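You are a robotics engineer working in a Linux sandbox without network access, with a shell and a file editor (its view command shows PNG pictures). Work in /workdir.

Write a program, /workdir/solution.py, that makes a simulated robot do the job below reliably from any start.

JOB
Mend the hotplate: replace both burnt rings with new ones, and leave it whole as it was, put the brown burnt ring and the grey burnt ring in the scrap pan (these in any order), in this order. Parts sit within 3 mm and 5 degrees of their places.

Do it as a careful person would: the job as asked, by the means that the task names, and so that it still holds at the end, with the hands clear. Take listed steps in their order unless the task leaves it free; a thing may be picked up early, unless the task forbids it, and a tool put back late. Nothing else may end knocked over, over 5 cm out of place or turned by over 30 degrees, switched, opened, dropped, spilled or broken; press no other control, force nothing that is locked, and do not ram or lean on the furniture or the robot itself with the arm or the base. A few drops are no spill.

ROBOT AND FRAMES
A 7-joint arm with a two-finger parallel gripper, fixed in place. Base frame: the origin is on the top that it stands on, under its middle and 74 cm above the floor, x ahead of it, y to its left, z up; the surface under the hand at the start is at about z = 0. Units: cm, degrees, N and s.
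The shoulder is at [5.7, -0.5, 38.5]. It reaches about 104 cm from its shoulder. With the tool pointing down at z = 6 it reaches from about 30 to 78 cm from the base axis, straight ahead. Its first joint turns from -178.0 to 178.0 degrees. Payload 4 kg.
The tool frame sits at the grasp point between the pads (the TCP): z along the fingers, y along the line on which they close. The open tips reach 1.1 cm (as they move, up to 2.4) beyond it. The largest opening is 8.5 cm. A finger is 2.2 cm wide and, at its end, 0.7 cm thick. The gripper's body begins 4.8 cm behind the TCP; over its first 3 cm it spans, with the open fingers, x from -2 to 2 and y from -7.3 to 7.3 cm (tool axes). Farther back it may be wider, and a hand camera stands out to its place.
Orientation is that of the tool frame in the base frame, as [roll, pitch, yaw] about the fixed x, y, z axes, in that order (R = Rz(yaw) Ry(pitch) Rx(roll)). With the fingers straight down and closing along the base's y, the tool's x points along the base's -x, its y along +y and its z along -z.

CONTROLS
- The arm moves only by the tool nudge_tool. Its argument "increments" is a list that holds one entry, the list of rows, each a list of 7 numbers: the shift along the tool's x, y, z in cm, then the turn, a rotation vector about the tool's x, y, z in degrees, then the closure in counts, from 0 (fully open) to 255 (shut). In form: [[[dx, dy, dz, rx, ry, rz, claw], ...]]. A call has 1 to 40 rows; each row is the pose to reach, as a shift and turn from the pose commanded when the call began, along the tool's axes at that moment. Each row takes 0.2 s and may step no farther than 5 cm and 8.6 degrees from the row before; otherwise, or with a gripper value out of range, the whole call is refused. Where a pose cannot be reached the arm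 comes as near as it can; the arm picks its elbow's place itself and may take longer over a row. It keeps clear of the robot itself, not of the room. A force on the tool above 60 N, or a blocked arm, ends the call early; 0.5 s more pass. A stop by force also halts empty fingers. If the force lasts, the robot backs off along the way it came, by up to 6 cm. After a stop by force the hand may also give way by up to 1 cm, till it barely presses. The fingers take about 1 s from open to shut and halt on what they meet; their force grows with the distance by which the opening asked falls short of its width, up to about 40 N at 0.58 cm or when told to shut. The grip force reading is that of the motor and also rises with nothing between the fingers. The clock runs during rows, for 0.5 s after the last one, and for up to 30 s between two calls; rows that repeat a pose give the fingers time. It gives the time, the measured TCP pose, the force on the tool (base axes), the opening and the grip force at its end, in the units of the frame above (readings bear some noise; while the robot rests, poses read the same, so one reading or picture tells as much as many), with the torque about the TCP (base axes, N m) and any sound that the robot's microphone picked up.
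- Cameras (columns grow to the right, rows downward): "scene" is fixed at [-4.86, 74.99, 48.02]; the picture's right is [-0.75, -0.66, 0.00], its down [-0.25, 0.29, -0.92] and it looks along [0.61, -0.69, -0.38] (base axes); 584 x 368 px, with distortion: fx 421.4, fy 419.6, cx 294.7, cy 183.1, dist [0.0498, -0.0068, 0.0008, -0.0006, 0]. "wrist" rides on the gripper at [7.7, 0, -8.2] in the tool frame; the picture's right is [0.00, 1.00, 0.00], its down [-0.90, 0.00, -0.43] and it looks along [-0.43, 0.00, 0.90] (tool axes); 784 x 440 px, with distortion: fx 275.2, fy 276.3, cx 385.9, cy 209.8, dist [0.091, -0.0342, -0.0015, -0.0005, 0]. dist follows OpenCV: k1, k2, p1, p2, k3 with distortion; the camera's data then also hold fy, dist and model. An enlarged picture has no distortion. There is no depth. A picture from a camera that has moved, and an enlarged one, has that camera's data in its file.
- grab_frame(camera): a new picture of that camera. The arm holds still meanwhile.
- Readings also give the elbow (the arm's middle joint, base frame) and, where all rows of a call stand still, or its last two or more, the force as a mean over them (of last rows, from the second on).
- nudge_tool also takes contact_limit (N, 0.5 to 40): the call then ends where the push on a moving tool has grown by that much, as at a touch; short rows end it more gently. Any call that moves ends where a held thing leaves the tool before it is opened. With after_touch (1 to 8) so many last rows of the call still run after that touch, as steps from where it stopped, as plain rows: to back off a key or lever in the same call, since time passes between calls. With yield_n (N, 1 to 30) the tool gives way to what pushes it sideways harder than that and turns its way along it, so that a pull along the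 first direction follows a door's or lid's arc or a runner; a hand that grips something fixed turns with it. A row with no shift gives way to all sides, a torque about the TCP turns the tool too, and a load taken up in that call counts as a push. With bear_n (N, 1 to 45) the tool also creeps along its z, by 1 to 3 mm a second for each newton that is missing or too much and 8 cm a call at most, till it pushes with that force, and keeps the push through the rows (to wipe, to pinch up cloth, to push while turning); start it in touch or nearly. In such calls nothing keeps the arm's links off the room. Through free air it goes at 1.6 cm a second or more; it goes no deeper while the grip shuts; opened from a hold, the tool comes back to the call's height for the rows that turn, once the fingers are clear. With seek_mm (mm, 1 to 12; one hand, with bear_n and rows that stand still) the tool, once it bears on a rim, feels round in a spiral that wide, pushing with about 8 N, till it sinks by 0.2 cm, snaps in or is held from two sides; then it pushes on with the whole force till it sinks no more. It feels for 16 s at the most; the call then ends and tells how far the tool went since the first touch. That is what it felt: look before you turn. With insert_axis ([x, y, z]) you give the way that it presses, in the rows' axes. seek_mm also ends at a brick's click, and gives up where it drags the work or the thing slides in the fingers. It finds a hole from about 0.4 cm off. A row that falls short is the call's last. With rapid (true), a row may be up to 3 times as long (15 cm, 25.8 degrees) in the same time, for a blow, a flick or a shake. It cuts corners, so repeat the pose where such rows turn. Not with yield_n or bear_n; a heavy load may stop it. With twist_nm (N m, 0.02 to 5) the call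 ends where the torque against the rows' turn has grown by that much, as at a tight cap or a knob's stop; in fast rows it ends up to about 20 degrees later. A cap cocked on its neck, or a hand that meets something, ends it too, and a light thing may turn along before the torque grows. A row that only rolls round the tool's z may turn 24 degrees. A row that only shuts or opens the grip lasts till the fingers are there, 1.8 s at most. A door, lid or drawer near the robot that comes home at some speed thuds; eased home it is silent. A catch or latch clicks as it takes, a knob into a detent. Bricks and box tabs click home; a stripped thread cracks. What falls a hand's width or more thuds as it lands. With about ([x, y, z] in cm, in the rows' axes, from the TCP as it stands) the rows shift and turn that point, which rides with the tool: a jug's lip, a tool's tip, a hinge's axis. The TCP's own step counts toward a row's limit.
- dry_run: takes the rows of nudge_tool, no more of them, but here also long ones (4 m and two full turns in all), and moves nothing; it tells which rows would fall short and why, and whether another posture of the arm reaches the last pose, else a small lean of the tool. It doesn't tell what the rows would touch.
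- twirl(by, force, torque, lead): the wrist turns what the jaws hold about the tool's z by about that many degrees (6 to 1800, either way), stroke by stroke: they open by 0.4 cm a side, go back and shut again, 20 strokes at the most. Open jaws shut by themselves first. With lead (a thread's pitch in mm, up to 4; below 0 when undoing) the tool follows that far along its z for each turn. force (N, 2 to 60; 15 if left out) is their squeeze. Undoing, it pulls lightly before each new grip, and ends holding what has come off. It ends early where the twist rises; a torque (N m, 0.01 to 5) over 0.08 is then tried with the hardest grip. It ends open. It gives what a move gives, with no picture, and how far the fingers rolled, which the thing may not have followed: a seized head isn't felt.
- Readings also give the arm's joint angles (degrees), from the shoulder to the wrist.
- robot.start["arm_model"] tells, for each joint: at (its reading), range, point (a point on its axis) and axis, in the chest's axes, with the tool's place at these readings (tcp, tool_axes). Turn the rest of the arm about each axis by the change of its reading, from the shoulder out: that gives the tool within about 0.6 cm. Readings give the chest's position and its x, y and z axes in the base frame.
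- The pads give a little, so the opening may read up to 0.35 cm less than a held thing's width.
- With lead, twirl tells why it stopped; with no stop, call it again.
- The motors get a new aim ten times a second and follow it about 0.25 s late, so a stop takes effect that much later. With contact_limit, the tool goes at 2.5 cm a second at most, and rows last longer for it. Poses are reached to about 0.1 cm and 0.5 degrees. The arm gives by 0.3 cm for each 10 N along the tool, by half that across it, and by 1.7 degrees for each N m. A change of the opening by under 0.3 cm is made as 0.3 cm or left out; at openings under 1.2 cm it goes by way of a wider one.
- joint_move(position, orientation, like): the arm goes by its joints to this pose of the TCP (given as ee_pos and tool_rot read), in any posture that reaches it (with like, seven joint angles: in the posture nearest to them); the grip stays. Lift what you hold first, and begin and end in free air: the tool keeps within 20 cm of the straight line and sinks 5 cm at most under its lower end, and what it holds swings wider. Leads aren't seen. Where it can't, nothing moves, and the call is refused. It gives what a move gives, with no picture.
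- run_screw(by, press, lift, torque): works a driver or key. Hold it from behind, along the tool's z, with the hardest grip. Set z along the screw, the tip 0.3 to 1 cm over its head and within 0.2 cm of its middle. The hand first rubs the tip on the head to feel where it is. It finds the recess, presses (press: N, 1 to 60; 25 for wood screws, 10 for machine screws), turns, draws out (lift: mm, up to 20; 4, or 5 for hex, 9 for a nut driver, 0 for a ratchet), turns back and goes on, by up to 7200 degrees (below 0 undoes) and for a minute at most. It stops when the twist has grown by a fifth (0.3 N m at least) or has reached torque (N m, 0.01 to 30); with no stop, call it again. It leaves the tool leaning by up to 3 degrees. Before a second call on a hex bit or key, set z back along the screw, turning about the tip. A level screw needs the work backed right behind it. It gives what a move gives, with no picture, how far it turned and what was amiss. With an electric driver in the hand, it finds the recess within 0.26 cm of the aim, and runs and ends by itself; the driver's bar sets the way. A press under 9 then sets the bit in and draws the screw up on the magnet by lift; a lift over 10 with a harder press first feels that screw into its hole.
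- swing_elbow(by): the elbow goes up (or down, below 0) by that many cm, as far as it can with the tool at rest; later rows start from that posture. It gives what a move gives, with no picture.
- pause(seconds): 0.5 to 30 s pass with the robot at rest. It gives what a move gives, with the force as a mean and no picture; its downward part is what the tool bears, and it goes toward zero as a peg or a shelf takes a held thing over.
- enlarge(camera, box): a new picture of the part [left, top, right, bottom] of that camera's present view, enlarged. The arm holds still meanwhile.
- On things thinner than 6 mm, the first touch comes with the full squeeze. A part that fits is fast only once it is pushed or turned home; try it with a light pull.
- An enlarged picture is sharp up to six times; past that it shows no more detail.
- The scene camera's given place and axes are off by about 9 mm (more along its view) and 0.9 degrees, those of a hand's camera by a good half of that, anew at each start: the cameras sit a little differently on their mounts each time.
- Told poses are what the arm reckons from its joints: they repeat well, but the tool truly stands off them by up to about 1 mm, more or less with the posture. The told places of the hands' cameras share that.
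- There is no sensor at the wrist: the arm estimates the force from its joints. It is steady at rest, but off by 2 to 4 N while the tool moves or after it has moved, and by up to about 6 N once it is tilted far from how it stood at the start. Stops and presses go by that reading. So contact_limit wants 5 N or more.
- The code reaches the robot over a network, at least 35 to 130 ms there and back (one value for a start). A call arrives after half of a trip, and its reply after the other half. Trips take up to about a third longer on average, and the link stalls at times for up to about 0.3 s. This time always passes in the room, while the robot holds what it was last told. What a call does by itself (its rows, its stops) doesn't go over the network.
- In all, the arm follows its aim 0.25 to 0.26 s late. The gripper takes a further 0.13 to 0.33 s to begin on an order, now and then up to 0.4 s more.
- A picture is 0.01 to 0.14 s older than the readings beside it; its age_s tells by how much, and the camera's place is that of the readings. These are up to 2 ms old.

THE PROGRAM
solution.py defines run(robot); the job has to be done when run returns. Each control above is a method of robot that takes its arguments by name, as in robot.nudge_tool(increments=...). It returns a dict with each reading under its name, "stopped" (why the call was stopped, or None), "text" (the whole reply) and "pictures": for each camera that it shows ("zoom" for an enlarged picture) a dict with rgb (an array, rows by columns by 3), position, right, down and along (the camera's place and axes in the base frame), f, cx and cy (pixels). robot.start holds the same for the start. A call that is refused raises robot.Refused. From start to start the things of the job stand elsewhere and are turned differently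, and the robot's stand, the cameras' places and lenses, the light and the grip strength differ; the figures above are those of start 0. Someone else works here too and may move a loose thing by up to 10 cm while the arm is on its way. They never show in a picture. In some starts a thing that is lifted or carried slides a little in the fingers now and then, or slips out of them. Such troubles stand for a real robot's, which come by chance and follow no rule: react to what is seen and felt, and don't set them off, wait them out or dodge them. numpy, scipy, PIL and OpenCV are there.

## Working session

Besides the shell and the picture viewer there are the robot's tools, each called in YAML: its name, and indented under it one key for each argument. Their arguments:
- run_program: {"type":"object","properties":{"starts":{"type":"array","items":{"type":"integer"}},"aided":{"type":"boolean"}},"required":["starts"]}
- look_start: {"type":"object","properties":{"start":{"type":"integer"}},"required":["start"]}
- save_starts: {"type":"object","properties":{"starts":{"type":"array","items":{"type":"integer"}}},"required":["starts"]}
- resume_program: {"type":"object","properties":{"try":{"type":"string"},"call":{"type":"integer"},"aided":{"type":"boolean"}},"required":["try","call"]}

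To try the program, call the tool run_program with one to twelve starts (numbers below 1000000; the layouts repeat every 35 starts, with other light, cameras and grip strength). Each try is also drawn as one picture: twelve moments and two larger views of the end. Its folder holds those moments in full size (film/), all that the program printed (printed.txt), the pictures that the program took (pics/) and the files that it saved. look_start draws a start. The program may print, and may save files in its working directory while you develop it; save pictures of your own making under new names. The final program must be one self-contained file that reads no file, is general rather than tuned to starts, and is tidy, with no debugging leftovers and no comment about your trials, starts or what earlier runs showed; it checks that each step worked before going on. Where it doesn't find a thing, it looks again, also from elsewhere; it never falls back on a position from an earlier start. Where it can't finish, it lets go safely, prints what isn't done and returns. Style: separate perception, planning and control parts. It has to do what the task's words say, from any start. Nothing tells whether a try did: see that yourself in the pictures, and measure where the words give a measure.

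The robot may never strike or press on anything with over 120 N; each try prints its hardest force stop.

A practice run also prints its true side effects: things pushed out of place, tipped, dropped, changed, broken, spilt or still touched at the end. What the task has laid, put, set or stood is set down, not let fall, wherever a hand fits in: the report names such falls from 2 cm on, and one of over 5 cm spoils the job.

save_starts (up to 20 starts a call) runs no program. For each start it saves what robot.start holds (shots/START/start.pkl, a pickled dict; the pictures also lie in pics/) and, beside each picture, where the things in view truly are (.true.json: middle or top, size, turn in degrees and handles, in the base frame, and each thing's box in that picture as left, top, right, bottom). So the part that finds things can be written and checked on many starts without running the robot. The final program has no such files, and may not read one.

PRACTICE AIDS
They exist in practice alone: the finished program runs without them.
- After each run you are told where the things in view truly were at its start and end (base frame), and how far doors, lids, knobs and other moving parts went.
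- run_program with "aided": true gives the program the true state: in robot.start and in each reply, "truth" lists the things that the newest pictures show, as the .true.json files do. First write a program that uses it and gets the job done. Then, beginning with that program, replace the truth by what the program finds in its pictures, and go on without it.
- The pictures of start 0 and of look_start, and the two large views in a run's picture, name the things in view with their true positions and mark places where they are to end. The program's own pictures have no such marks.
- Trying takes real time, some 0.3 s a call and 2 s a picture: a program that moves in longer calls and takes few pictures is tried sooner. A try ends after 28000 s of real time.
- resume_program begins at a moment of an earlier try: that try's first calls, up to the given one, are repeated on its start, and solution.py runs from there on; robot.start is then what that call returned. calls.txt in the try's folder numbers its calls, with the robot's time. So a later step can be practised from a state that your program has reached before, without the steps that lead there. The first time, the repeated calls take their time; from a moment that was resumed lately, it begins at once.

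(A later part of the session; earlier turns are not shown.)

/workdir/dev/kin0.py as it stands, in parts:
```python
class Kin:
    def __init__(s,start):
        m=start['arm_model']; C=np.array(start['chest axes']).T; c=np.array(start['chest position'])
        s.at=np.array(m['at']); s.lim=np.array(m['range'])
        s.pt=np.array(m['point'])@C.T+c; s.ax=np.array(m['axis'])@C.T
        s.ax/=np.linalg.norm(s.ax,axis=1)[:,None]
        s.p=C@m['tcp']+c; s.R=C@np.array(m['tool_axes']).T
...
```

run_program:
  starts: [0,13,18]
  aided: true

```text
start 0: the program ran to its end; ended at 81 s after 41 calls; force stops 0; side effects: none; picture: runs/007_start0/film.png
truly, at the start (base frame, cm): new flame ring middle [26.1, 27.1, 0.8], turned 51.0 degrees; burner cap middle [60.0, 7.0, 11.7], turned 180.0 degrees; pan grate middle [60.0, 7.0, 11.3], turned 180.0 degrees; new flame ring middle [18.7, 14.7, 0.8], turned -177.0 degrees; burner cap middle [40.0, 7.0, 11.7], turned 180.0 degrees; pan grate middle [40.0, 7.0, 11.3], turned 180.0 degrees; burnt ring middle [60.0, 7.0, 10.7], turned 180.0 degrees; burnt ring middle [40.0, 7.0, 10.7], turned 180.0 degrees; scrap top [82.2, 16.2, 0.4], turned -152.0 degrees; salvaged hotplate middle [50.0, 6.0, 5.6], turned 180.0 degrees; salvaged hotplate left knob middle [60.0, 19.1, 4.5], turned to -0.0 degrees (shut 0.0, open 90.0); salvaged hotplate right knob middle [40.0, 19.1, 4.5], turned to 0.0 degrees (shut 0.0, open 90.0); leaflet middle [48.2, -29.6, 13.3], turned 171.0 degrees
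truly, at the end (base frame, cm): new flame ring middle [26.1, 27.1, 0.8], turned 51.0 degrees; burner cap middle [60.0, 7.0, 11.7], turned 180.0 degrees; pan grate middle [60.0, 7.0, 11.3], turned 180.0 degrees; new flame ring middle [18.7, 14.7, 0.8], turned -177.0 degrees; burner cap middle [40.0, 7.0, 11.7], turned 180.0 degrees; pan grate middle [40.0, 7.0, 11.3], turned 180.0 degrees; burnt ring middle [60.0, 7.0, 10.7], turned 180.0 degrees; burnt ring middle [40.0, 7.0, 10.7], turned 180.0 degrees; scrap top [82.2, 16.2, 0.4], turned -152.0 degrees; salvaged hotplate middle [50.0, 6.0, 5.6], turned 180.0 degrees; salvaged hotplate right knob middle [40.0, 19.1, 4.5], turned to 0.0 degrees (shut 0.0, open 90.0); salvaged hotplate left knob middle [60.0, 19.1, 4.5], turned to -0.0 degrees (shut 0.0, open 90.0); leaflet middle [48.2, -29.6, 13.3], turned 171.0 degrees
truly, parts that move: salvaged hotplate left knob turns from 0 (shut) to 90 (open) degrees: -0 at the start, -0 to -0 on the way, -0 at the end; salvaged hotplate right knob turns from 0 (shut) to 90 (open) degrees: 0 at the start, 0 to 0 on the way, 0 at the end
stop None None
   fk [39.99  7.01 29.99]
want [60.  7. 24.] [ 7.3 40.2  0.  79.7  0.  60.1 37.8] 0.0
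 t 43.8 p [60.03, 7.01, 24.0] [180.0, -0.2, 44.9] F [-3.0, 0.8, 0.9] M [-0.1, -0.49, 0.25] w 8.52 0.1 q [6.9, 40.2, -0.5, 79.8, 0.2, 59.9, 37.5] stop None None
   fk [60.    6.99 23.95]
want [60.  7. 30.] [  7.3  36.6   0.   74.5   0.   68.9 172.8] 0.0
 t 51.4 p [60.01, 7.0, 29.95] [179.8, -0.1, 179.8] F [-1.2, 0.5, -0.9] M [0.11, -0.2, 0.04] w 8.52 0.0 q [5.3, 36.8, -3.3, 74.3, 1.9, 68.9, 171.2] stop None None
   fk [60.07  6.98 29.98]
want [40.  7. 24.] [ 11.4  18.9   0.  119.    0.   42.1 123.6] 0.0
 t 54.8 p [39.95, 6.98, 24.01] [179.7, 0.1, 134.8] F [-0.5, -0.3, -0.6] M [0.23, -0.04, 0.0] w 8.52 0.0 q [11.1, 18.8, -0.3, 119.3, 0.0, 41.7, 123.5] stop None None
   fk [39.97  6.98 23.96]
want [60.  7. 22.] [ 7.3 41.6  0.  81.   0.  57.3 82.8] 0.0
 t 57.7 p [59.99, 6.98, 21.97] [-179.6, 0.0, 90.2] F [-2.6, -1.8, 0.0] M [0.41, -0.36, 0.33] w 8.52 0.0 q [7.9, 41.9, 1.2, 80.6, -0.9, 57.9, 83.7] stop None None
   fk [60.    6.92 21.94]
want [60.  7. 22.] [  7.3  41.6   0.   81.   -0.   57.3 -27.2] 0.01
 t 64.1 p [59.99, 6.94, 21.99] [-179.9, 0.2, -20.1] F [-1.5, 1.2, 0.3] M [0.24, -0.14, 0.1] w 8.52 0.1 q [8.0, 41.7, 1.7, 80.9, -1.5, 57.5, -26.1] stop None None
   fk [60.05  6.85 21.99]
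fine 0 [-0.02  0.01  0.  ] [-0.3 -0.3  0.4] 67.6 [-9.9, 36.5, -28.6, 103.0, 23.8, 46.3, 59.8]
fine 1 [0.06 0.08 0.03] [ 0.   0.  -0.2] 68.4 [-10.2, 36.8, -28.7, 102.5, 23.2, 46.7, 59.9]
fine 2 [-0.02  0.01 -0.1 ] [ 0.   0.1 -0.2] 69.1 [-10.2, 36.8, -28.7, 102.8, 23.3, 46.4, 59.8]
fine 3 [ 0.04 -0.08  0.03] [ 0.   0.  -0.2] 69.9 [-10.4, 36.7, -28.7, 102.6, 23.2, 46.6, 60.0]
pause [ 0.04 -0.07  0.02]
fine 0 [-0.08  0.06  0.03] [-0.   0.1  0.3] 72.2 [-7.6, 48.3, -27.0, 82.4, 24.3, 55.3, 64.7]
fine 1 [ 0.01 -0.01  0.03] [-0.   0.   0.3] 73.0 [-7.7, 48.3, -27.0, 82.3, 24.3, 55.2, 64.8]
fine 2 [0.05 0.06 0.01] [-0.  -0.  -0.2] 73.7 [-7.6, 48.3, -26.9, 82.2, 24.2, 55.3, 64.3]
fine 3 [-0.03 -0.03 -0.01] [ 0.   0.1 -0.2] 74.5 [-7.7, 48.3, -26.9, 82.4, 24.2, 55.2, 64.4]
pause [-0.03 -0.02 -0.01]
fine 0 [-0.02 -0.11 -0.09] [-0.1 -0.3  0.3] 77.2 [-7.8, 31.0, -25.9, 123.3, 26.4, 30.8, 52.5]
fine 1 [0.02 0.06 0.02] [ 0.3  0.1 -0.3] 78.0 [-8.4, 31.2, -26.5, 122.7, 25.6, 31.4, 52.8]
fine 2 [-0.04 -0.04 -0.03] [ 0.  -0.2  0.2] 78.7 [-7.9, 31.0, -26.1, 123.2, 26.2, 31.0, 52.5]
fine 3 [ 0.04  0.03 -0.05] [ 0.   0.3 -0.1] 79.5 [-8.0, 31.3, -26.3, 122.6, 25.8, 31.7, 52.6]
pause [ 0.05  0.03 -0.03]

start 13: the program ran to its end; ended at 68 s after 41 calls; force stops 0; side effects: none; picture: runs/007_start13/film.png
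truly, at the start (base frame, cm): new flame ring middle [33.3, 10.0, 0.8], turned -21.0 degrees; burner cap middle [54.4, -30.4, 11.7], turned 135.0 degrees; pan grate middle [54.4, -30.4, 11.3], turned 135.0 degrees; new flame ring middle [47.9, -1.1, 0.8], turned -55.0 degrees; burner cap middle [40.3, -16.3, 11.7], turned 135.0 degrees; pan grate middle [40.3, -16.3, 11.3], turned 135.0 degrees; burnt ring middle [54.4, -30.4, 10.7], turned 135.0 degrees; burnt ring middle [40.3, -16.3, 10.7], turned 135.0 degrees; scrap top [79.9, -41.1, 0.4], turned 143.0 degrees; salvaged hotplate right knob middle [48.9, -7.7, 4.5], turned to 0.0 degrees (shut 0.0, open 90.0); salvaged hotplate middle [46.7, -24.0, 5.6], turned 135.0 degrees; salvaged hotplate left knob middle [63.0, -21.8, 4.5], turned to 0.0 degrees (shut 0.0, open 90.0)
truly, at the end (base frame, cm): new flame ring middle [33.3, 10.0, 0.8], turned -21.0 degrees; burner cap middle [54.4, -30.4, 11.7], turned 135.0 degrees; pan grate middle [54.4, -30.4, 11.3], turned 135.0 degrees; new flame ring middle [47.9, -1.1, 0.8], turned -55.0 degrees; burner cap middle [40.3, -16.3, 11.7], turned 135.0 degrees; pan grate middle [40.3, -16.3, 11.3], turned 135.0 degrees; burnt ring middle [54.4, -30.4, 10.7], turned 135.0 degrees; burnt ring middle [40.3, -16.3, 10.7], turned 135.0 degrees; scrap top [79.9, -41.1, 0.4], turned 143.0 degrees; salvaged hotplate middle [46.7, -24.0, 5.6], turned 135.0 degrees; salvaged hotplate right knob middle [48.9, -7.7, 4.5], turned to 0.0 degrees (shut 0.0, open 90.0); leaflet middle [20.4, -41.1, 13.3], turned 145.0 degrees; salvaged hotplate left knob middle [63.0, -21.8, 4.5], turned to 0.0 degrees (shut 0.0, open 90.0)
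truly, parts that move: salvaged hotplate right knob turns from 0 (shut) to 90 (open) degrees: 0 at the start, 0 to 0 on the way, 0 at the end; salvaged hotplate left knob turns from 0 (shut) to 90 (open) degrees: 0 at the start, 0 to 0 on the way, 0 at the end
[54.42, -30.44, 24.0] [-179.9, 0.2, 0.1] F [-0.2, -1.3, -0.9] M [-0.07, 0.21, -0.03] w 8.53 0.1 q [-32.3, 43.8, 0.0, 72.5, 0.0, 64.0, 32.4] stop None None
   fk [ 54.38 -30.43  23.98]
want [ 54.42 -30.42  30.  ] [-32.3  40.3   0.   67.4   0.   72.2 167.3] 0.0
 t 37.2 p [54.43, -30.4, 29.97] [-180.0, 0.0, 134.7] F [0.6, -0.4, 1.5] M [-0.08, 0.21, 0.05] w 8.53 0.1 q [-33.6, 40.5, -2.6, 67.3, 1.7, 72.2, 165.8] stop None None
   fk [ 54.48 -30.43  29.98]
want [ 40.28 -16.28  24.  ] [-25.6  22.3   0.  113.3   0.   44.4 115.6] 0.0
 t 40.9 p [40.31, -16.34, 24.04] [-179.8, 0.0, 90.1] F [1.9, -0.3, -0.4] M [0.08, 0.31, -0.06] w 8.53 0.0 q [-26.2, 22.4, -0.8, 113.0, 0.5, 44.8, 115.2] stop None None
   fk [ 40.31 -16.32  24.06]
want [ 54.42 -30.42  22.  ] [-32.3  44.9   0.   74.2   0.   60.8  77.3] 0.0
 t 44.0 p [54.43, -30.43, 22.02] [-179.7, -0.1, 45.0] F [-0.2, 0.8, 0.9] M [-0.26, 0.04, -0.12] w 8.53 0.0 q [-32.7, 45.2, -0.6, 73.8, 0.3, 61.3, 77.1] stop None None
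   fk [ 54.42 -30.45  21.95]
want [ 54.42 -30.42  22.  ] [-32.3  44.9   0.   74.2  -0.   60.8 -32.7] 0.0
 t 50.6 p [54.41, -30.43, 22.07] [-179.8, 0.0, -64.8] F [-0.4, 0.0, 0.2] M [-0.2, 0.12, -0.04] w 8.53 0.1 q [-31.8, 44.8, 1.0, 74.4, -0.9, 60.7, -31.8] stop None None
   fk [ 54.4  -30.43  22.04]
fine 0 [-0.02  0.   -0.1 ] [-0.35  0.21  0.1 ] 54.3 [-47.1, 39.5, -27.9, 96.8, 23.6, 49.6, 54.2]
fine 1 [0.02 0.05 0.03] [ 0.21  0.21 -0.5 ] 55.1 [-47.4, 39.6, -28.1, 96.5, 23.0, 50.0, 54.2]
fine 2 [-0.01 -0.02  0.02] [ 0.14 -0.28 -0.  ] 55.9 [-47.8, 39.5, -28.3, 96.9, 23.1, 49.3, 54.8]
fine 3 [ 0.   -0.03  0.03] [ 0.14 -0.28 -0.  ] 56.7 [-47.8, 39.5, -28.3, 96.9, 23.1, 49.3, 54.8]
pause [-0.01 -0.03  0.02]
fine 0 [ 0.    0.09 -0.15] [-0.28  0.42 -0.  ] 59.2 [-37.7, 50.3, -25.7, 77.5, 23.7, 57.7, 52.4]
fine 1 [ 0.06 -0.01  0.12] [ 0.14 -0.28 -0.  ] 60.0 [-38.5, 50.1, -26.2, 77.7, 23.3, 57.3, 53.0]
fine 2 [-0.05 -0.02 -0.09] [-0.35  0.35 -0.  ] 60.8 [-37.9, 50.3, -25.7, 77.6, 23.7, 57.6, 52.5]
fine 3 [0.05 0.03 0.04] [ 0.14 -0.28 -0.  ] 61.6 [-38.4, 50.1, -26.1, 77.8, 23.4, 57.2, 52.9]
pause [0.05 0.02 0.04]
fine 0 [-0.11 -0.04  0.04] [ 0.07 -0.07  0.1 ] 64.5 [-55.6, 34.6, -26.0, 115.0, 25.0, 35.8, 58.1]
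fine 1 [ 0.02 -0.03  0.02] [0.14 0.14 0.1 ] 65.3 [-55.3, 34.7, -26.0, 114.6, 24.9, 36.3, 58.0]
fine 2 [ 0.03 -0.01 -0.08] [0.14 0.14 0.1 ] 66.2 [-55.2, 34.9, -25.9, 114.6, 25.0, 36.1, 57.9]
fine 3 [ 0.02 -0.02  0.01] [0.07 0.07 0.1 ] 67.0 [-55.3, 34.7, -26.0, 114.6, 24.9, 36.2, 58.0]
pause [ 0.02 -0.02  0.  ]

start 18: the program ran to its end; ended at 81 s after 41 calls; force stops 0; side effects: none; picture: runs/007_start18/film.png
truly, at the start (base frame, cm): new flame ring middle [15.7, 28.8, 0.8], turned 136.0 degrees; burner cap middle [50.0, 12.0, 11.7], turned 180.0 degrees; pan grate middle [50.0, 12.0, 11.3], turned 180.0 degrees; new flame ring middle [33.7, 30.6, 0.8], turned 163.0 degrees; burner cap middle [30.0, 12.0, 11.7], turned 180.0 degrees; pan grate middle [30.0, 12.0, 11.3], turned 180.0 degrees; burnt ring middle [50.0, 12.0, 10.7], turned 180.0 degrees; burnt ring middle [30.0, 12.0, 10.7], turned 180.0 degrees; salvaged hotplate right knob middle [30.0, 24.1, 4.5], turned to 0.0 degrees (shut 0.0, open 90.0); salvaged hotplate left knob middle [50.0, 24.1, 4.5], turned to 0.0 degrees (shut 0.0, open 90.0)
truly, at the end (base frame, cm): new flame ring middle [15.7, 28.8, 0.8], turned 136.0 degrees; burner cap middle [50.0, 12.0, 11.7], turned 180.0 degrees; pan grate middle [50.0, 12.0, 11.3], turned 180.0 degrees; new flame ring middle [33.7, 30.6, 0.8], turned 163.0 degrees; burner cap middle [30.0, 12.0, 11.7], turned 180.0 degrees; pan grate middle [30.0, 12.0, 11.3], turned 180.0 degrees; burnt ring middle [50.0, 12.0, 10.7], turned 180.0 degrees; burnt ring middle [30.0, 12.0, 10.7], turned 180.0 degrees; scrap top [76.1, 14.7, 0.4], turned 155.0 degrees; salvaged hotplate middle [40.0, 11.0, 5.6], turned 180.0 degrees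; salvaged hotplate right knob middle [30.0, 24.1, 4.5], turned to 0.0 degrees (shut 0.0, open 90.0); salvaged hotplate left knob middle [50.0, 24.1, 4.5], turned to 0.0 degrees (shut 0.0, open 90.0); leaflet middle [42.2, -17.8, 13.3], turned -165.0 degrees
truly, parts that move: salvaged hotplate right knob turns from 0 (shut) to 90 (open) degrees: 0 at the start, 0 to 0 on the way, 0 at the end; salvaged hotplate left knob turns from 0 (shut) to 90 (open) degrees: 0 at the start, 0 to 0 on the way, 0 at the end
k [30.04 11.93 30.04]
want [50. 12. 24.] [15.1 30.3  0.  98.9 -0.  50.8 29.9] 0.0
 t 43.4 p [50.04, 11.97, 23.93] [180.0, 0.1, 45.2] F [-0.4, 1.1, -0.3] M [-0.2, -0.01, 0.11] w 8.51 0.1 q [14.2, 30.4, -1.2, 98.8, 0.9, 50.8, 29.3] stop None None
   fk [50.06 11.87 23.98]
want [50. 12. 30.] [ 15.1  25.7   0.   93.8  -0.   60.5 164.9] 0.0
 t 51.1 p [50.02, 11.99, 30.04] [180.0, 0.0, 180.0] F [-0.7, 0.9, -1.1] M [-0.22, -0.17, -0.13] w 8.51 0.1 q [13.0, 25.8, -3.0, 93.6, 1.5, 60.7, 163.6] stop None None
   fk [50.   11.93 30.04]
want [30. 12. 24.] [ 26.3  10.5   0.  131.9  -0.   37.6 108.7] 0.0
 t 54.9 p [29.96, 11.98, 24.01] [-179.9, 0.0, 135.0] F [0.8, 0.3, 0.3] M [0.03, 0.15, 0.01] w 8.51 0.0 q [27.8, 10.4, 1.7, 131.9, -0.4, 37.7, 109.1] stop None None
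   fk [30.03 11.97 24.05]
want [50. 12. 22.] [ 15.1  32.1   0.  100.2  -0.   47.7  74.9] 0.0
 t 57.6 p [50.01, 12.0, 22.01] [180.0, -0.2, 89.9] F [-1.4, -0.2, -0.4] M [0.07, -0.16, 0.03] w 8.51 0.1 q [14.6, 32.1, -0.5, 100.2, 0.1, 47.6, 74.8] stop None None
   fk [50.06 11.96 22.04]
want [50. 12. 22.] [ 15.1  32.1   0.  100.2  -0.   47.7 -35.1] 0.0
 t 64.1 p [50.0, 12.01, 22.0] [-179.8, 0.1, -20.1] F [-0.6, 0.5, 0.1] M [-0.18, -0.17, 0.02] w 8.51 0.1 q [16.0, 32.1, 1.6, 100.3, -1.5, 47.6, -33.8] stop None None
   fk [50.02 11.96 21.98]
fine 0 [-0.01 -0.04  0.03] [-0.3 -0.3  0.3] 67.7 [-2.6, 28.6, -29.7, 118.9, 23.3, 38.0, 47.6]
fine 1 [ 0.03 -0.02  0.01] [ 0.   0.2 -0.3] 68.5 [-3.0, 28.9, -29.9, 118.5, 22.6, 38.4, 47.8]
fine 2 [ 0.04  0.01 -0.01] [-0.   0.2  0.2] 69.3 [-3.0, 28.9, -30.0, 118.4, 22.8, 38.4, 48.1]
fine 3 [-0.05  0.09 -0.03] [-0.   0.2  0.2] 70.1 [-2.9, 28.9, -30.0, 118.6, 22.8, 38.3, 48.0]
pause [-0.05  0.08 -0.03]
fine 0 [ 0.04 -0.17  0.07] [ 0.1 -0.2 -0.2] 72.5 [-3.2, 39.5, -27.6, 101.9, 24.8, 44.5, 53.0]
fine 1 [-0.04 -0.01 -0.05] [ 0.1 -0.3 -0.1] 73.3 [-2.9, 39.5, -27.4, 102.1, 24.9, 44.1, 52.6]
fine 2 [0.04 0.1  0.06] [-0.3  0.  -0.2] 74.1 [-2.5, 39.6, -27.3, 101.5, 24.9, 45.0, 52.4]
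fine 3 [-0.03  0.01 -0.03] [-0.   0.4  0.4] 74.9 [-3.0, 39.9, -27.8, 101.3, 24.7, 45.3, 53.4]
pause [-0.03 -0.01 -0.04]
fine 0 [ 0.01  0.   -0.04] [ 0.1 -0.3 -0.1] 77.7 [7.1, 24.6, -24.5, 137.1, 27.3, 22.3, 34.7]
fine 1 [ 0.01  0.   -0.04] [ 0.1 -0.2 -0.2] 78.5 [7.0, 24.7, -24.6, 137.0, 27.2, 22.4, 34.9]
fine 2 [0.01 0.   0.01] [-0.   0.3  0.1] 79.3 [6.2, 24.9, -25.4, 136.5, 26.7, 23.2, 35.7]
fine 3 [ 0.02 -0.02  0.06] [-0.   0.2  0.1] 80.0 [6.3, 24.8, -25.4, 136.5, 26.7, 23.2, 35.7]
pause [ 0.02 -0.02  0.05]
```

```bash
mkdir -p /workdir/src; cd /workdir/src; cat > 00_head.py <<'E'
"""Mend a two-burner hotplate, then put its burnt rings in the scrap pan.

Each burner is a stack of ring, cap and grate.  Burner by burner, the grate is
rested crosswise on its neighbour, the cap in a corner of the tray and the burnt
ring on the bench; a new ring goes on with its notch round the igniter, and cap
and grate go back.  When the hotplate is whole, the burnt rings go into the pan.

Parts: geometry, shapes, perception, planning, control, the job.
Units: cm, degrees, N.  Poses are 4 x 4 matrices in the robot's base frame.
"""
import itertools
from collections import namedtuple

import cv2
import numpy as np
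from scipy.optimize import least_squares
from scipy.spatial.transform import Rotation

# ----------------------------------------------------------------------------
# Geometry
# ----------------------------------------------------------------------------

X, Y, Z = np.eye(3)


def pose(place=(0, 0, 0), yaw=0.0, axes=None):
    """A pose from a place and either a turn about z or a rotation matrix."""
    result = np.eye(4)
    c, s = np.cos(np.radians(yaw)), np.sin(np.radians(yaw))
    result[:3, :3] = [[c, -s, 0], [s, c, 0], [0, 0, 1]] if axes is None else axes
    result[:3, 3] = place
    return result


def twist(step):
    """A pose from a shift and a rotation vector, six numbers in all."""
    turn = cv2.Rodrigues(np.radians(np.asarray(step[3:], float)))[0]
    return pose(step[:3], axes=turn)


def untwist(frame):
    return np.r_[frame[:3, 3], Rotation.from_matrix(frame[:3, :3]).as_rotvec(degrees=True)]


def inverse(frame):
    return pose(-frame[:3, :3].T @ frame[:3, 3], axes=frame[:3, :3].T)


def mapped(frame, points):
    return np.asarray(points, float) @ frame[:3, :3].T + frame[:3, 3]


def shifted(frame, by):
    return pose(frame[:3, 3] + by, axes=frame[:3, :3])


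def at_height(frame, z):
    return pose([frame[0, 3], frame[1, 3], z], axes=frame[:3, :3])


def yaw_of(frame):
    return np.degrees(np.arctan2(frame[1, 0], frame[0, 0]))


def tilt_of(frame):
    return np.degrees(np.arccos(np.clip(frame[2, 2], -1, 1)))


def wrap(angle, period=360.0):
    return (angle + period / 2) % period - period / 2


def apart(a, b):
    """The level distance between two poses."""
    return float(np.linalg.norm(a[:2, 3] - b[:2, 3]))


def unit(vectors):
    return vectors / (np.linalg.norm(vectors, axis=-1, keepdims=True) + 1e-12)


def heading(angles):
    a = np.radians(angles)
    return np.stack([np.cos(a), np.sin(a), np.zeros_like(a)], axis=-1)


def hand_pose(place, yaw, lean=0.0):
    """The tool pointing down, its camera side towards yaw, its fingers leaning that way."""
    return pose(place, yaw) @ twist([0, 0, 0, 0, -lean, 0]) @ np.diag([1.0, -1, -1, 1])


class Solid:
    """A box, or an upright cylinder (a tube, given a bore), in its own frame."""

    def __init__(self, frame, half, is_round=False, bore=0.0):
        self.frame, self.half = frame, np.asarray(half, float)
        self.is_round, self.bore = is_round, bore

    @classmethod
    def box(cls, low, high):
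        low, high = np.minimum(low, high), np.maximum(low, high)
        return cls(pose((low + high) / 2), (high - low) / 2)

    @classmethod
    def cylinder(cls, radius, low, high, at=(0, 0), bore=0.0):
        return cls(pose([*at, (low + high) / 2]), [radius, radius, (high - low) / 2], True, bore)

    def moved(self, frame):
        return Solid(frame @ self.frame, self.half, self.is_round, self.bore)

    def local(self, points):
        return (points - self.frame[:3, 3]) @ self.frame[:3, :3]

    def distance(self, points):
        """Signed distance of the points from the surface."""
        p = self.local(points)
        if self.is_round:
            radius = np.hypot(p[..., 0], p[..., 1])
            side = radius - self.half[0]
            if self.bore:
                side = np.maximum(side, self.bore - radius)
            over = np.stack([side, np.abs(p[..., 2]) - self.half[2]], axis=-1)
        else:
            over = np.abs(p) - self.half
        return np.linalg.norm(np.maximum(over, 0), axis=-1) + np.minimum(over.max(axis=-1), 0)

    def hides(self, points, eye):
        """Whether the solid lies between each point and the eye."""
        p = self.local(points)
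        ray = self.local(eye) - p
        ray[np.abs(ray) < 1e-9] = 1e-9
        a, b = (-self.half - p) / ray, (self.half - p) / ray
        enter = np.maximum(np.minimum(a, b).max(axis=1), 0)
        leave = np.minimum(np.maximum(a, b).min(axis=1), 1)
        hit = leave > enter
        if self.is_round:
            def radius(t):
                return np.linalg.norm(p[:, :2] + t[:, None] * ray[:, :2], axis=1)
            nearest = -(p[:, :2] * ray[:, :2]).sum(1) / (ray[:, :2] ** 2).sum(1)
            hit &= radius(np.minimum(np.maximum(nearest, enter), leave)) < self.half[0]
            hit &= np.maximum(radius(enter), radius(leave)) > self.bore
        return hit


def placed(solids, frame):
    return [solid.moved(frame) for solid in solids]


E
cat > 20_fit.py <<'E'
# ----------------------------------------------------------------------------
# Perception: pictures, and fitting shapes to their edges
# ----------------------------------------------------------------------------

Fit = namedtuple("Fit", "pose support seen")


class View:
    """A picture with its camera, and the solids that are known to block the view."""

    def __init__(self, picture, mount=None, blockers=()):
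        self.rgb = np.asarray(picture["rgb"])[..., :3].astype(np.float32)
        self.smooth = cv2.GaussianBlur(self.rgb, (0, 0), 0.8)
        axes = np.array([picture["right"], picture["down"], picture["along"]], float).T
        self.told = pose(picture["position"], axes=Rotation.from_matrix(axes).as_matrix())
        self.mount = np.eye(4) if mount is None else mount
        self.focal = np.array([picture["f"], picture.get("fy") or picture["f"]], float)
        self.middle = np.array([picture["cx"], picture["cy"]], float)
        dist = picture.get("dist")
        self.dist = np.zeros(5) if dist is None else np.asarray(dist, float)
        self.size = np.array(self.rgb.shape[1::-1])
        self.blockers = list(blockers)

    @property
    def camera(self):
        return self.told @ self.mount

    def project(self, points, camera=None):
        """Pixels of the points; those outside the lens's field land far off the picture."""
        p = mapped(inverse(self.camera if camera is None else camera), points)
        depth = np.maximum(p[..., 2], 1e-3)
        x, y = p[..., 0] / depth, p[..., 1] / depth
        r2 = np.minimum(x * x + y * y, 2.6)
        k1, k2, p1, p2, k3 = self.dist
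        gain = 1 + r2 * (k1 + r2 * (k2 + r2 * k3))
        u = x * gain + 2 * p1 * x * y + p2 * (r2 + 2 * x * x)
        v = y * gain + 2 * p2 * x * y + p1 * (r2 + 2 * y * y)
        return np.where((r2 < 2.6)[..., None], np.stack([u, v], -1) * self.focal + self.middle, -1e4)

    def sees(self, points, solids=(), border=3):
        """Which points lie in the picture with nothing in front of them."""
        pixels = self.project(points)
        free = ((pixels > border) & (pixels < self.size - 1 - border)).all(axis=1)
        eye = self.camera[:3, 3]
        for solid in itertools.chain(self.blockers, solids):
            if free.any():
                free[free] = ~solid.hides(points[free], eye)
        return free

    def sample(self, pixels):
        grid = np.ascontiguousarray(pixels.reshape(len(pixels), -1, 2), np.float32)
        colours = cv2.remap(self.smooth, grid, None, cv2.INTER_LINEAR,
                            borderMode=cv2.BORDER_REPLICATE)
        return colours.reshape(*pixels.shape[:-1], 3)

    def colours(self, points, solids=()):
        """The colours of those of the points that can be seen."""
        points = points[self.sees(points, solids)]
        return self.sample(self.project(points)) if len(points) else np.zeros((0, 3))

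    def plan_view(self, middle, half, height, scale):
        """The level plane at that height as seen from above: colours, mask and the cells' places."""
        ticks = np.arange(-half, half + 1e-6, 1 / scale)
        x, y = np.meshgrid(middle[0] + ticks, middle[1] + ticks)
        places = np.stack([x, y, np.full_like(x, height)], axis=-1)
        mask = self.sees(places.reshape(-1, 3), border=1).reshape(x.shape)
        return self.sample(self.project(places)), mask, places

    def pixels_per_cm(self, place):
        return self.focal[0] / max(np.linalg.norm(place - self.camera[:3, 3]), 1.0)


class EdgeScan:
    """The contrast across a shape's expected edges in one view, at a range of offsets."""

    STEP = 0.5
    CLEAR = 0.025

    def __init__(self, view, shape, frame, reach, solids=()):
        eye = mapped(inverse(frame), view.camera[:3, 3])
        local, along, outward, shade = shape.outline(eye)
        turn = frame[:3, :3].T
        points, along, outward = mapped(frame, local), along @ turn, outward @ turn
        keep = view.sees(points + 0.12 * outward, placed(shape.solids, frame) + list(solids))
        self.view, self.local, self.seen = view, local[keep], keep.mean()
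        self.offsets = np.arange(-np.ceil(reach) - 1, np.ceil(reach) + 1.1, self.STEP)
        points, along, outward, shade = points[keep], along[keep], outward[keep], shade[keep]
        self.pixels = view.project(points)
        tangent = unit(view.project(points + 0.02 * along) - self.pixels)
        normal = tangent[:, ::-1] * [1, -1]
        side = ((view.project(points + 0.02 * outward) - self.pixels) * normal).sum(axis=1)
        self.normals = normal * np.where(side < 0, -1, 1)[:, None]
        self.contrast = np.zeros((0, len(self.offsets)))
        if len(points):
            line = self.pixels[:, None] + self.offsets[:, None] * self.normals[:, None]
            profile = np.mean([view.sample(line + t * tangent[:, None])
                               for t in (-2.4, -1.2, 0, 1.2, 2.4)], axis=0)
            slope = np.gradient(np.sqrt(profile + 6), self.STEP, axis=1) / 6
            self.contrast = np.where(shade[:, None] == 0, np.sqrt((slope ** 2).mean(axis=2)),
                                     np.maximum(shade[:, None] * slope.mean(axis=2), 0))

    def common_shift(self, reach):
        """Each edge's offset under the one shift of the picture that suits all of them best."""
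        ticks = np.linspace(-reach, reach, 2 * int(min(reach, 16)) + 1)
        shifts = np.array([s for s in itertools.product(ticks, ticks) if np.hypot(*s) <= reach])
        offsets = self.normals @ shifts.T
        cells = np.rint((offsets - self.offsets[0]) / self.STEP).astype(int)
        votes = np.tanh(self.contrast / (3 * self.CLEAR)).astype(np.float32)
        votes = cv2.GaussianBlur(votes, (0, 0), sigmaX=max(1.0, reach / 10), sigmaY=0.01)
        return offsets[:, np.take_along_axis(votes, cells, axis=1).sum(axis=0).argmax()]

    def edges(self, expected, window):
        """The offset and the contrast of the edge that each point finds near the expected offset."""
        c = self.contrast
        peak = np.zeros_like(c)
        peak[:, 1:-1] = c[:, 1:-1] * ((c[:, 1:-1] >= c[:, :-2]) & (c[:, 1:-1] > c[:, 2:]))
        miss = (self.offsets - np.reshape(expected, (-1, 1))) / window
        best = (np.sqrt(peak) * np.exp(-miss ** 2) * (np.abs(miss) <= 1)).argmax(axis=1)
        rows, best = np.arange(len(c)), np.clip(best, 1, c.shape[1] - 2)
        before, here, after = (c[rows, best + k] for k in (-1, 0, 1))
        fine = np.clip((before - after) / (2 * (before - 2 * here + after) - 1e-9), -1, 1)
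        offset = self.offsets[best] + fine * self.STEP
        return offset, peak[rows, best] * (np.abs(offset - expected) <= window)


def fit_shape(views, shape, frame, play, reach=0.6, solids=(), mount_play=None):
    """Move a shape until its outline lies on the edges in the views.

    play is the expected error of the pose (shift and turn in the shape's own axes; 0 holds
    that freedom fixed) and reach how far off, in cm, its edges may be at first.  With
    mount_play the camera's place on its mount is fitted too, and the views are updated.
    """
    play = np.r_[play, np.zeros(6) if mount_play is None else mount_play]
    free = play > 0
    first, first_mount = frame, views[0].mount

    def unpack(x):
        step = np.zeros(12)
        step[free] = x * play[free]
        return first @ twist(step[:6]), first_mount @ twist(step[6:])

    def residuals(x, matches):
        trial, mount = unpack(x)
        rows = [weight * ((scan.view.project(mapped(trial, scan.local), scan.view.told @ mount)
                           - scan.pixels) * scan.normals).sum(axis=1) - weight * offset
                for scan, offset, weight in matches]
        return np.concatenate(rows + [0.5 * x])

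    x = np.zeros(free.sum())
    for stage, window in enumerate((0.25, 0.25, 0.15, 0.1, 0.1)):
        matches = []
        for view in views:
            scale = view.pixels_per_cm(frame[:3, 3])
            span = max(window * scale, 2.0)
            search = (reach, reach / 2, 0, 0, 0)[stage] * scale
            scan = EdgeScan(view, shape, frame, search + span, solids)
            if len(scan.local) >= 8:
                expected = scan.common_shift(search) if search >= 1 else 0.0
                offset, contrast = scan.edges(expected, span)
                weight = np.tanh(contrast / (2 * scan.CLEAR)) / max(0.25 * span, 0.6)
                matches.append((scan, offset, weight))
        if not matches:
            return Fit(frame, 0.0, 0.0)
        x = least_squares(residuals, x, args=(matches,), loss="cauchy", max_nfev=12,
                          f_scale=3.0 if stage < 2 else 1.0).x
        frame, mount = unpack(x)
        if mount_play is not None:
            for view in views:
                view.mount = mount
    return judge_shape(views, shape, frame, solids)


def judge_shape(views, shape, frame, solids=()):
    """The share of a shape's visible outline that the views bear out, and the share visible."""
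    found, seen = [], []
    for view in views:
        span = max(0.08 * view.pixels_per_cm(frame[:3, 3]), 1.3)
        scan = EdgeScan(view, shape, frame, span, solids)
        found.append(scan.edges(0.0, span)[1] > scan.CLEAR)
        seen.append(scan.seen)
    found = np.concatenate(found)
    return Fit(frame, float(found.mean()) if len(found) >= 8 else 0.0, float(max(seen)))


E
cat > 10_shapes.py <<'E'
# ----------------------------------------------------------------------------
# Shapes of the parts, the hotplate and the hand
# ----------------------------------------------------------------------------
# The hotplate's frame lies on the bench midway between the burners, with x to
# its front and y along it.  A part's frame lies in the middle of its underside;
# a ring's x points to its notch.

BURNER_OFFSETS = (-10.0, 10.0)
BODY_LOW, BODY_HIGH = (-13.0, -20.0, 0.0), (11.0, 20.0, 8.5)
TRAY_Z, LIP_Z, TRAY_HALF = 8.5, 9.0, 8.0
SEAT_Z, BOSS_Z, IGNITER_Z, IGNITER_X = 9.9, 10.6, 11.1, 2.45
RING_RADIUS, RING_BORE, RING_HEIGHT = 2.6, 1.6, 1.6
NOTCH_X, NOTCH_HALF = 2.1, 0.53
CAP_RADIUS, CAP_SPIGOT, CAP_HEIGHT = 2.9, 0.6, 1.5
GRATE_HALF, GRATE_HEIGHT, BAR_WIDTH, BAR_HEIGHT = 7.7, 5.5, 0.6, 0.9
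SPOKE_START, SPOKE_HEIGHT, LEG_WIDTH = 1.25, 0.9, 0.8
PAN_HALF, PAN_HEIGHT, PAN_FLOOR, PAN_WALL = (8.0, 5.5), 3.0, 0.4, 0.3
CHAMFER = 0.1

DARK, ANY, BRIGHT = 1, 0, -1


class Shape:
    """An outline to look for and the solids that make up the body.

    The outline is a list of sweeps.  A sweep is a row of places along an edge, each with the
    edge's direction, the side that is outside, and the corners of the cross-section there,
    of which the one that stands out farthest is the edge that a camera sees.
    """

    def __init__(self):
        self.sweeps, self.solids = [], []

    def line(self, start, end, outside, shade, corners=((0, 0, 0),), spacing=0.5):
        start, end = np.asarray(start, float), np.asarray(end, float)
        count = max(int(np.linalg.norm(end - start) / spacing), 2)
        places = start + np.outer((np.arange(count) + 0.5) / count, end - start)
        self.sweeps.append((places[:, None] + np.asarray(corners, float),
                            np.tile(unit(end - start), (count, 1)),
                            np.tile(np.asarray(outside, float), (count, 1)), shade))

    def circle(self, corners, sign, shade, gap=0.0, step=5.0):
        angles = np.arange(-180 + step / 2, 180, step)
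        radial = heading(angles[np.abs(angles) >= gap])
        corners = np.asarray(corners, float)
        self.sweeps.append((radial[:, None] * corners[:, :1] + Z * corners[:, 1:],
                            np.cross(Z, radial), sign * radial, shade))

    def bar(self, start, end, across, width, height):
        start, end = np.asarray(start, float), np.asarray(end, float)
        along = unit(end - start)
        up = np.cross(along, across)
        corners = [s * (width / 2 - c) * across + t * (height / 2 - CHAMFER + c) * up
                   for s in (-1, 1) for t in (-1, 1) for c in (0, CHAMFER)]
        for sign in (-1, 1):
            self.line(start + 0.3 * along, end - 0.3 * along, sign * across, DARK, corners)
        frame = pose((start + end) / 2, axes=np.array([along, across, up]).T)
        self.solids.append(Solid(frame, [np.linalg.norm(end - start) / 2, width / 2, height / 2]))

    def add(self, other, frame):
        turn = frame[:3, :3].T
        self.sweeps += [(mapped(frame, corners), along @ turn, outside @ turn, shade)
                        for corners, along, outside, shade in other.sweeps]
        self.solids += placed(other.solids, frame)
        return self

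    def outline(self, eye):
        """Points, directions, outward directions and shades of the edges seen from the eye."""
        rows = []
        for corners, along, outside, shade in self.sweeps:
            outward = unit(np.cross(along, corners.mean(axis=1) - eye))
            outward *= np.where((outward * outside).sum(axis=1) < 0, -1, 1)[:, None]
            pick = (corners * outward[:, None]).sum(axis=2).argmax(axis=1)
            rows.append((corners[np.arange(len(pick)), pick], along, outward,
                         np.full(len(pick), shade)))
        return [np.concatenate(column) for column in zip(*rows)]


def grate_shape():
    quarter = Shape()
    middle, z = GRATE_HALF - BAR_WIDTH / 2, GRATE_HEIGHT - BAR_HEIGHT / 2
    quarter.bar([middle, -GRATE_HALF, z], [middle, GRATE_HALF, z], X, BAR_WIDTH, BAR_HEIGHT)
    z = GRATE_HEIGHT - SPOKE_HEIGHT / 2
    quarter.bar([SPOKE_START, 0, z], [middle, 0, z], Y, BAR_WIDTH, SPOKE_HEIGHT)
    quarter.solids.append(Solid(pose([middle, middle, (GRATE_HEIGHT - BAR_HEIGHT) / 2]),
                                [LEG_WIDTH / 2, LEG_WIDTH / 2, (GRATE_HEIGHT - BAR_HEIGHT) / 2]))
    shape = Shape()
    for yaw in range(0, 360, 90):
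        shape.add(quarter, pose(yaw=yaw))
    return shape


def cap_shape():
    shape = Shape()
    shape.circle([(CAP_RADIUS - CHAMFER, CAP_HEIGHT), (CAP_RADIUS, CAP_HEIGHT - CHAMFER),
                  (CAP_RADIUS, CAP_SPIGOT + CHAMFER), (CAP_RADIUS - CHAMFER, CAP_SPIGOT)], 1, DARK)
    shape.solids.append(Solid.cylinder(CAP_RADIUS, CAP_SPIGOT, CAP_HEIGHT))
    return shape


def ring_shape(notched=True):
    """The edges of a ring's top face."""
    shape = Shape()
    top, low = RING_HEIGHT, RING_HEIGHT - CHAMFER
    shape.circle([(RING_RADIUS - CHAMFER, top), (RING_RADIUS, low)], 1, ANY, 15 * notched)
    shape.circle([(RING_BORE + CHAMFER, top), (RING_BORE, low)], -1, ANY, step=7.5)
    if notched:
        shape.line([NOTCH_X, -0.4, top], [NOTCH_X, 0.4, top], X, ANY, spacing=0.1)
        for y in (-NOTCH_HALF, NOTCH_HALF):
            shape.line([NOTCH_X + 0.08, y, top], [RING_RADIUS - 0.15, y, top],
                       -np.sign(y) * Y, ANY, spacing=0.04)
    return shape


def tray_shape():
    """The inner edge of a tray's lip, about its burner's axis."""
    side = Shape()
    side.line([TRAY_HALF, 0.5 - TRAY_HALF, LIP_Z], [TRAY_HALF, TRAY_HALF - 0.5, LIP_Z], X, DARK)
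    shape = Shape()
    for yaw in range(0, 360, 90):
        shape.add(side, pose(yaw=yaw))
    return shape


def burner_shape():
    """A bare burner: the rim of its seat and the dark mouth of its boss."""
    shape = Shape()
    shape.circle([(2.9, SEAT_Z), (3.0, SEAT_Z - CHAMFER)], 1, BRIGHT)
    shape.circle([(1.2, BOSS_Z)], 1, DARK, step=10)
    return shape


def body_shape():
    """The front and back edges of the hotplate's top, which lie unequally far from the trays."""
    shape = Shape()
    for x, sign in ((BODY_LOW[0], -1), (BODY_HIGH[0], 1)):
        shape.line([x - 0.15 * sign, -18, TRAY_Z - 0.1], [x - 0.15 * sign, 18, TRAY_Z - 0.1],
                   sign * X, ANY)
    return shape


def hotplate_shape(grates=True):
    shape = Shape()
    for y in BURNER_OFFSETS:
        shape.add(tray_shape(), pose([0, y, 0]))
        if grates:
            shape.add(grate_shape(), pose([0, y, TRAY_Z]))
            shape.solids.append(Solid.cylinder(3.0, TRAY_Z, SEAT_Z + 2.5, (0, y)))
    return shape


def tip_depth(opening):
    """How far the finger tips reach beyond the grasp point; they swing on 5.7 cm links."""
    return np.sqrt(5.715 ** 2 - (opening / 2 - 0.6) ** 2) - 3.3


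def hand_solids(opening):
    """Fingers, links, body and cameras in the tool's frame."""
    tip, pad = tip_depth(opening), opening / 2
    solids = []
    for s in (-1, 1):
        solids += [Solid.box([-1.1, s * pad, tip - 1.0], [1.1, s * (pad + 0.9), tip]),
                   Solid.box([-1.1, s * pad, tip - 3.8], [1.1, s * (pad + 1.5), tip - 1.0]),
                   Solid.box([-1.9, s * (pad - 0.3), tip - 6.0], [1.9, s * (pad + 3.1), tip - 3.7])]
    wide = max(pad + 3.1, 6.4)
    return solids + [Solid.box([-2.0, -wide, -9.0], [2.0, wide, -4.4]),
                     Solid.cylinder(4.0, -27.0, -7.0),
                     Solid.box([-5.5, -2.0, -11.5], [-3.0, 2.0, -6.0]),
                     Solid.box([3.0, -1.7, -11.5], [10.4, 1.7, -6.4]),
                     Solid.box([3.0, -4.7, -15.5], [7.8, 4.7, -11.5])]


E
cd ../dev; cat > ld.py <<'E'
import glob,pickle,types,sys
def load(parts=None):
    m=types.ModuleType('S'); fs=sorted(glob.glob('/workdir/src/*.py'))
    for f in fs: exec(compile(open(f).read(),f,'exec'),m.__dict__)
    return m
S=load()
import numpy as np, cv2
def draw(view,items,scale=1,gamma=.7):
    im=(255*(view.rgb[...,::-1]/255)**gamma).astype(np.uint8); im=cv2.resize(im,None,fx=scale,fy=scale,interpolation=cv2.INTER_CUBIC)
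    for shape,frame,*sol in items:
        span=max(0.08*view.pixels_per_cm(frame[:3,3]),1.3)
        sc=S.EdgeScan(view,shape,frame,span,sol[0] if sol else ())
        ok=sc.edges(0.,span)[1]>sc.CLEAR
        for p,o in zip(sc.pixels,ok): cv2.circle(im,tuple(np.rint(((p+.5)*scale-.5)*8).astype(int)),9,(0,255,0) if o else (0,0,255),-1,cv2.LINE_AA,3)
    return im
def mont(ims,cols,w,out='/workdir/pics/m1.png'):
    ims=[cv2.resize(i,(w,int(i.shape[0]*w/i.shape[1])),interpolation=cv2.INTER_AREA) for i in ims]; h=max(i.shape[0] for i in ims)
    M=np.zeros((h*((len(ims)+cols-1)//cols),w*cols,3),np.uint8)
    for k,i in enumerate(ims): M[h*(k//cols):h*(k//cols)+i.shape[0],w*(k%cols):w*(k%cols+1)]=i
    cv2.imwrite(out,M)
def oldview(path,w=8.5):
    d=pickle.load(open(path,'rb')); T=S.pose(d['p'][0],axes=d['p'][1])
    return S.View(d['pic'],blockers=S.placed(S.hand_solids(w)[:7],T))
E
cat > t3.py <<'E'
from ld import *
import time
from scipy.optimize import least_squares
HP={0:S.pose([50,7,0],90),13:S.pose([47.376,-23.335,0],45),18:S.pose([40,12,0],90)}
D={}
for s,H in HP.items():
    vs=[oldview(f'../runs/007_start{s}/{n}{i}.pkl') for i in range(7) for n in 'kz']
    t=time.time()
    f=S.fit_shape(vs,S.hotplate_shape(),H,[1,1,0,0,0,2],1.0,mount_play=[.5,.5,.5,.6,.6,.6])
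    print(s,S.untwist(S.inverse(H)@f.pose).round(3),f.support,S.untwist(vs[0].mount).round(3),time.time()-t)
    D[s]=[vs,f.pose]
names=['LIP_Z','TRAY_HALF','GRATE_HALF','BAR_WIDTH','BAR_HEIGHT','SPOKE_HEIGHT']
for it in range(4):
    # linear step on the geometry, with mounts and poses free
    rows=[];rhs=[]
    base=S.hotplate_shape()
    for si,(s,(vs,H)) in enumerate(D.items()):
        for v in vs:
            eye=S.mapped(S.inverse(H),v.camera[:3,3]); L=base.outline(eye)[0]
            sc=S.EdgeScan(v,base,H,5); off,c=sc.edges(0.,max(2.5,.15*v.pixels_per_cm(H[:3,3])))
            idx=[np.abs(L-p).sum(1).argmin() for p in sc.local]
            def r(L2,H2,cam): return ((v.project(S.mapped(H2,L2[idx]),cam)-sc.pixels)*sc.normals).sum(1)
            J=np.zeros((len(idx),len(names)+36))
            for k,n in enumerate(names):
                setattr(S,n,getattr(S,n)+1e-4); L2=S.hotplate_shape().outline(eye)[0]; setattr(S,n,getattr(S,n)-1e-4)
                if len(L2)==len(L): J[:,k]=np.clip(r(L2,H,v.camera)/1e-4,-100,100)
            for k in range(6):
                e=np.zeros(6); e[k]=1e-3
                if k in(0,1,5): J[:,len(names)+si*12+k]=r(L,H@S.twist(e),v.camera)/1e-3
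                J[:,len(names)+si*12+6+k]=r(L,H,v.camera@S.twist(e))/1e-3
            w=np.tanh(c/.05); rows.append(J*w[:,None]); rhs.append(off*w)
    A=np.vstack(rows);b=np.concatenate(rhs)
    x=least_squares(lambda x:np.r_[A@x-b,x*.1],np.zeros(A.shape[1]),jac=lambda x:np.vstack([A,.1*np.eye(len(x))]),loss='cauchy',f_scale=.7).x
    for k,n in enumerate(names): setattr(S,n,getattr(S,n)+x[k]+1e-3*np.random.rand())
    print({n:round(getattr(S,n),3) for n in names},np.median(np.abs(A@x-b)[b!=0]))
    for si,(s,d) in enumerate(D.items()):
        o=len(names)+si*12; d[1]=d[1]@S.twist(x[o:o+6])
        for v in d[0]: v.mount=v.mount@S.twist(x[o+6:o+12])
        print('  ',s,S.untwist(S.inverse(HP[s])@d[1]).round(3),S.untwist(d[0][0].mount).round(3))
pickle.dump({s:d[0][0].mount for s,d in D.items()},open('mounts.pkl','wb'))
mont([draw(D[0][0][5],[(S.hotplate_shape(),D[0][1])],2),draw(D[18][0][10],[(S.hotplate_shape(),D[18][1])],2)],1,1400)
E
python3 t3.py
```

```text
0 [ 0.044 -0.03   0.     0.     0.    -0.015] 0.5400970319634704 [-0.333  0.426 -0.198  1.098  0.387 -0.278] 1.3763394355773926
13 [-0.032 -0.001  0.     0.     0.     0.398] 0.46659051970302684 [-0.589  0.439 -0.603  0.628  1.171  0.027] 1.4866998195648193
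18 [-0.022  0.035  0.     0.     0.     0.112] 0.5261711972238288 [-0.26   0.556  0.411  0.568 -0.153 -0.549] 1.4214015007019043
{'LIP_Z': np.float64(9.222), 'TRAY_HALF': np.float64(8.108), 'GRATE_HALF': np.float64(7.872), 'BAR_WIDTH': np.float64(0.694), 'BAR_HEIGHT': np.float64(0.737), 'SPOKE_HEIGHT': np.float64(0.753)} 0.4030452570161339
   0 [ 0.039 -0.03   0.     0.    -0.     0.021] [-0.37   0.31  -0.639  0.638  0.458 -0.274]
   13 [-0.031 -0.026 -0.     0.    -0.     0.207] [-0.385  0.392 -1.161  0.339  0.662  0.088]
   18 [-0.003  0.035  0.     0.    -0.     0.025] [-0.285  0.446 -0.008  0.122 -0.125 -0.447]
{'LIP_Z': np.float64(9.297), 'TRAY_HALF': np.float64(8.157), 'GRATE_HALF': np.float64(7.945), 'BAR_WIDTH': np.float64(0.718), 'BAR_HEIGHT': np.float64(0.699), 'SPOKE_HEIGHT': np.float64(0.716)} 0.42117666244175367
   0 [ 0.037 -0.03   0.     0.    -0.     0.037] [-0.356  0.267 -0.817  0.481  0.419 -0.278]
   13 [-0.032 -0.036 -0.     0.    -0.     0.108] [-0.328  0.366 -1.384  0.221  0.516  0.168]
   18 [-0.001  0.032 -0.    -0.    -0.     0.023] [-0.286  0.396 -0.188 -0.05  -0.123 -0.435]
{'LIP_Z': np.float64(9.345), 'TRAY_HALF': np.float64(8.175), 'GRATE_HALF': np.float64(7.99), 'BAR_WIDTH': np.float64(0.724), 'BAR_HEIGHT': np.float64(0.705), 'SPOKE_HEIGHT': np.float64(0.713)} 0.4444203992027693
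   0 [ 0.037 -0.033  0.     0.     0.     0.045] [-0.332  0.231 -0.93   0.368  0.357 -0.308]
   13 [-0.034 -0.041 -0.    -0.    -0.     0.095] [-0.305  0.343 -1.5    0.133  0.457  0.166]
   18 [-0.001  0.031  0.    -0.     0.     0.023] [-0.269  0.362 -0.3   -0.163 -0.167 -0.458]
{'LIP_Z': np.float64(9.309), 'TRAY_HALF': np.float64(8.198), 'GRATE_HALF': np.float64(8.01), 'BAR_WIDTH': np.float64(0.723), 'BAR_HEIGHT': np.float64(0.721), 'SPOKE_HEIGHT': np.float64(0.729)} 0.4342492584151231
   0 [ 0.037 -0.034  0.     0.     0.     0.042] [-0.322  0.221 -0.979  0.345  0.327 -0.314]
   13 [-0.031 -0.044 -0.    -0.     0.     0.079] [-0.268  0.332 -1.56   0.104  0.365  0.153]
   18 [-0.     0.029  0.    -0.     0.     0.015] [-0.252  0.352 -0.35  -0.187 -0.214 -0.467]
```

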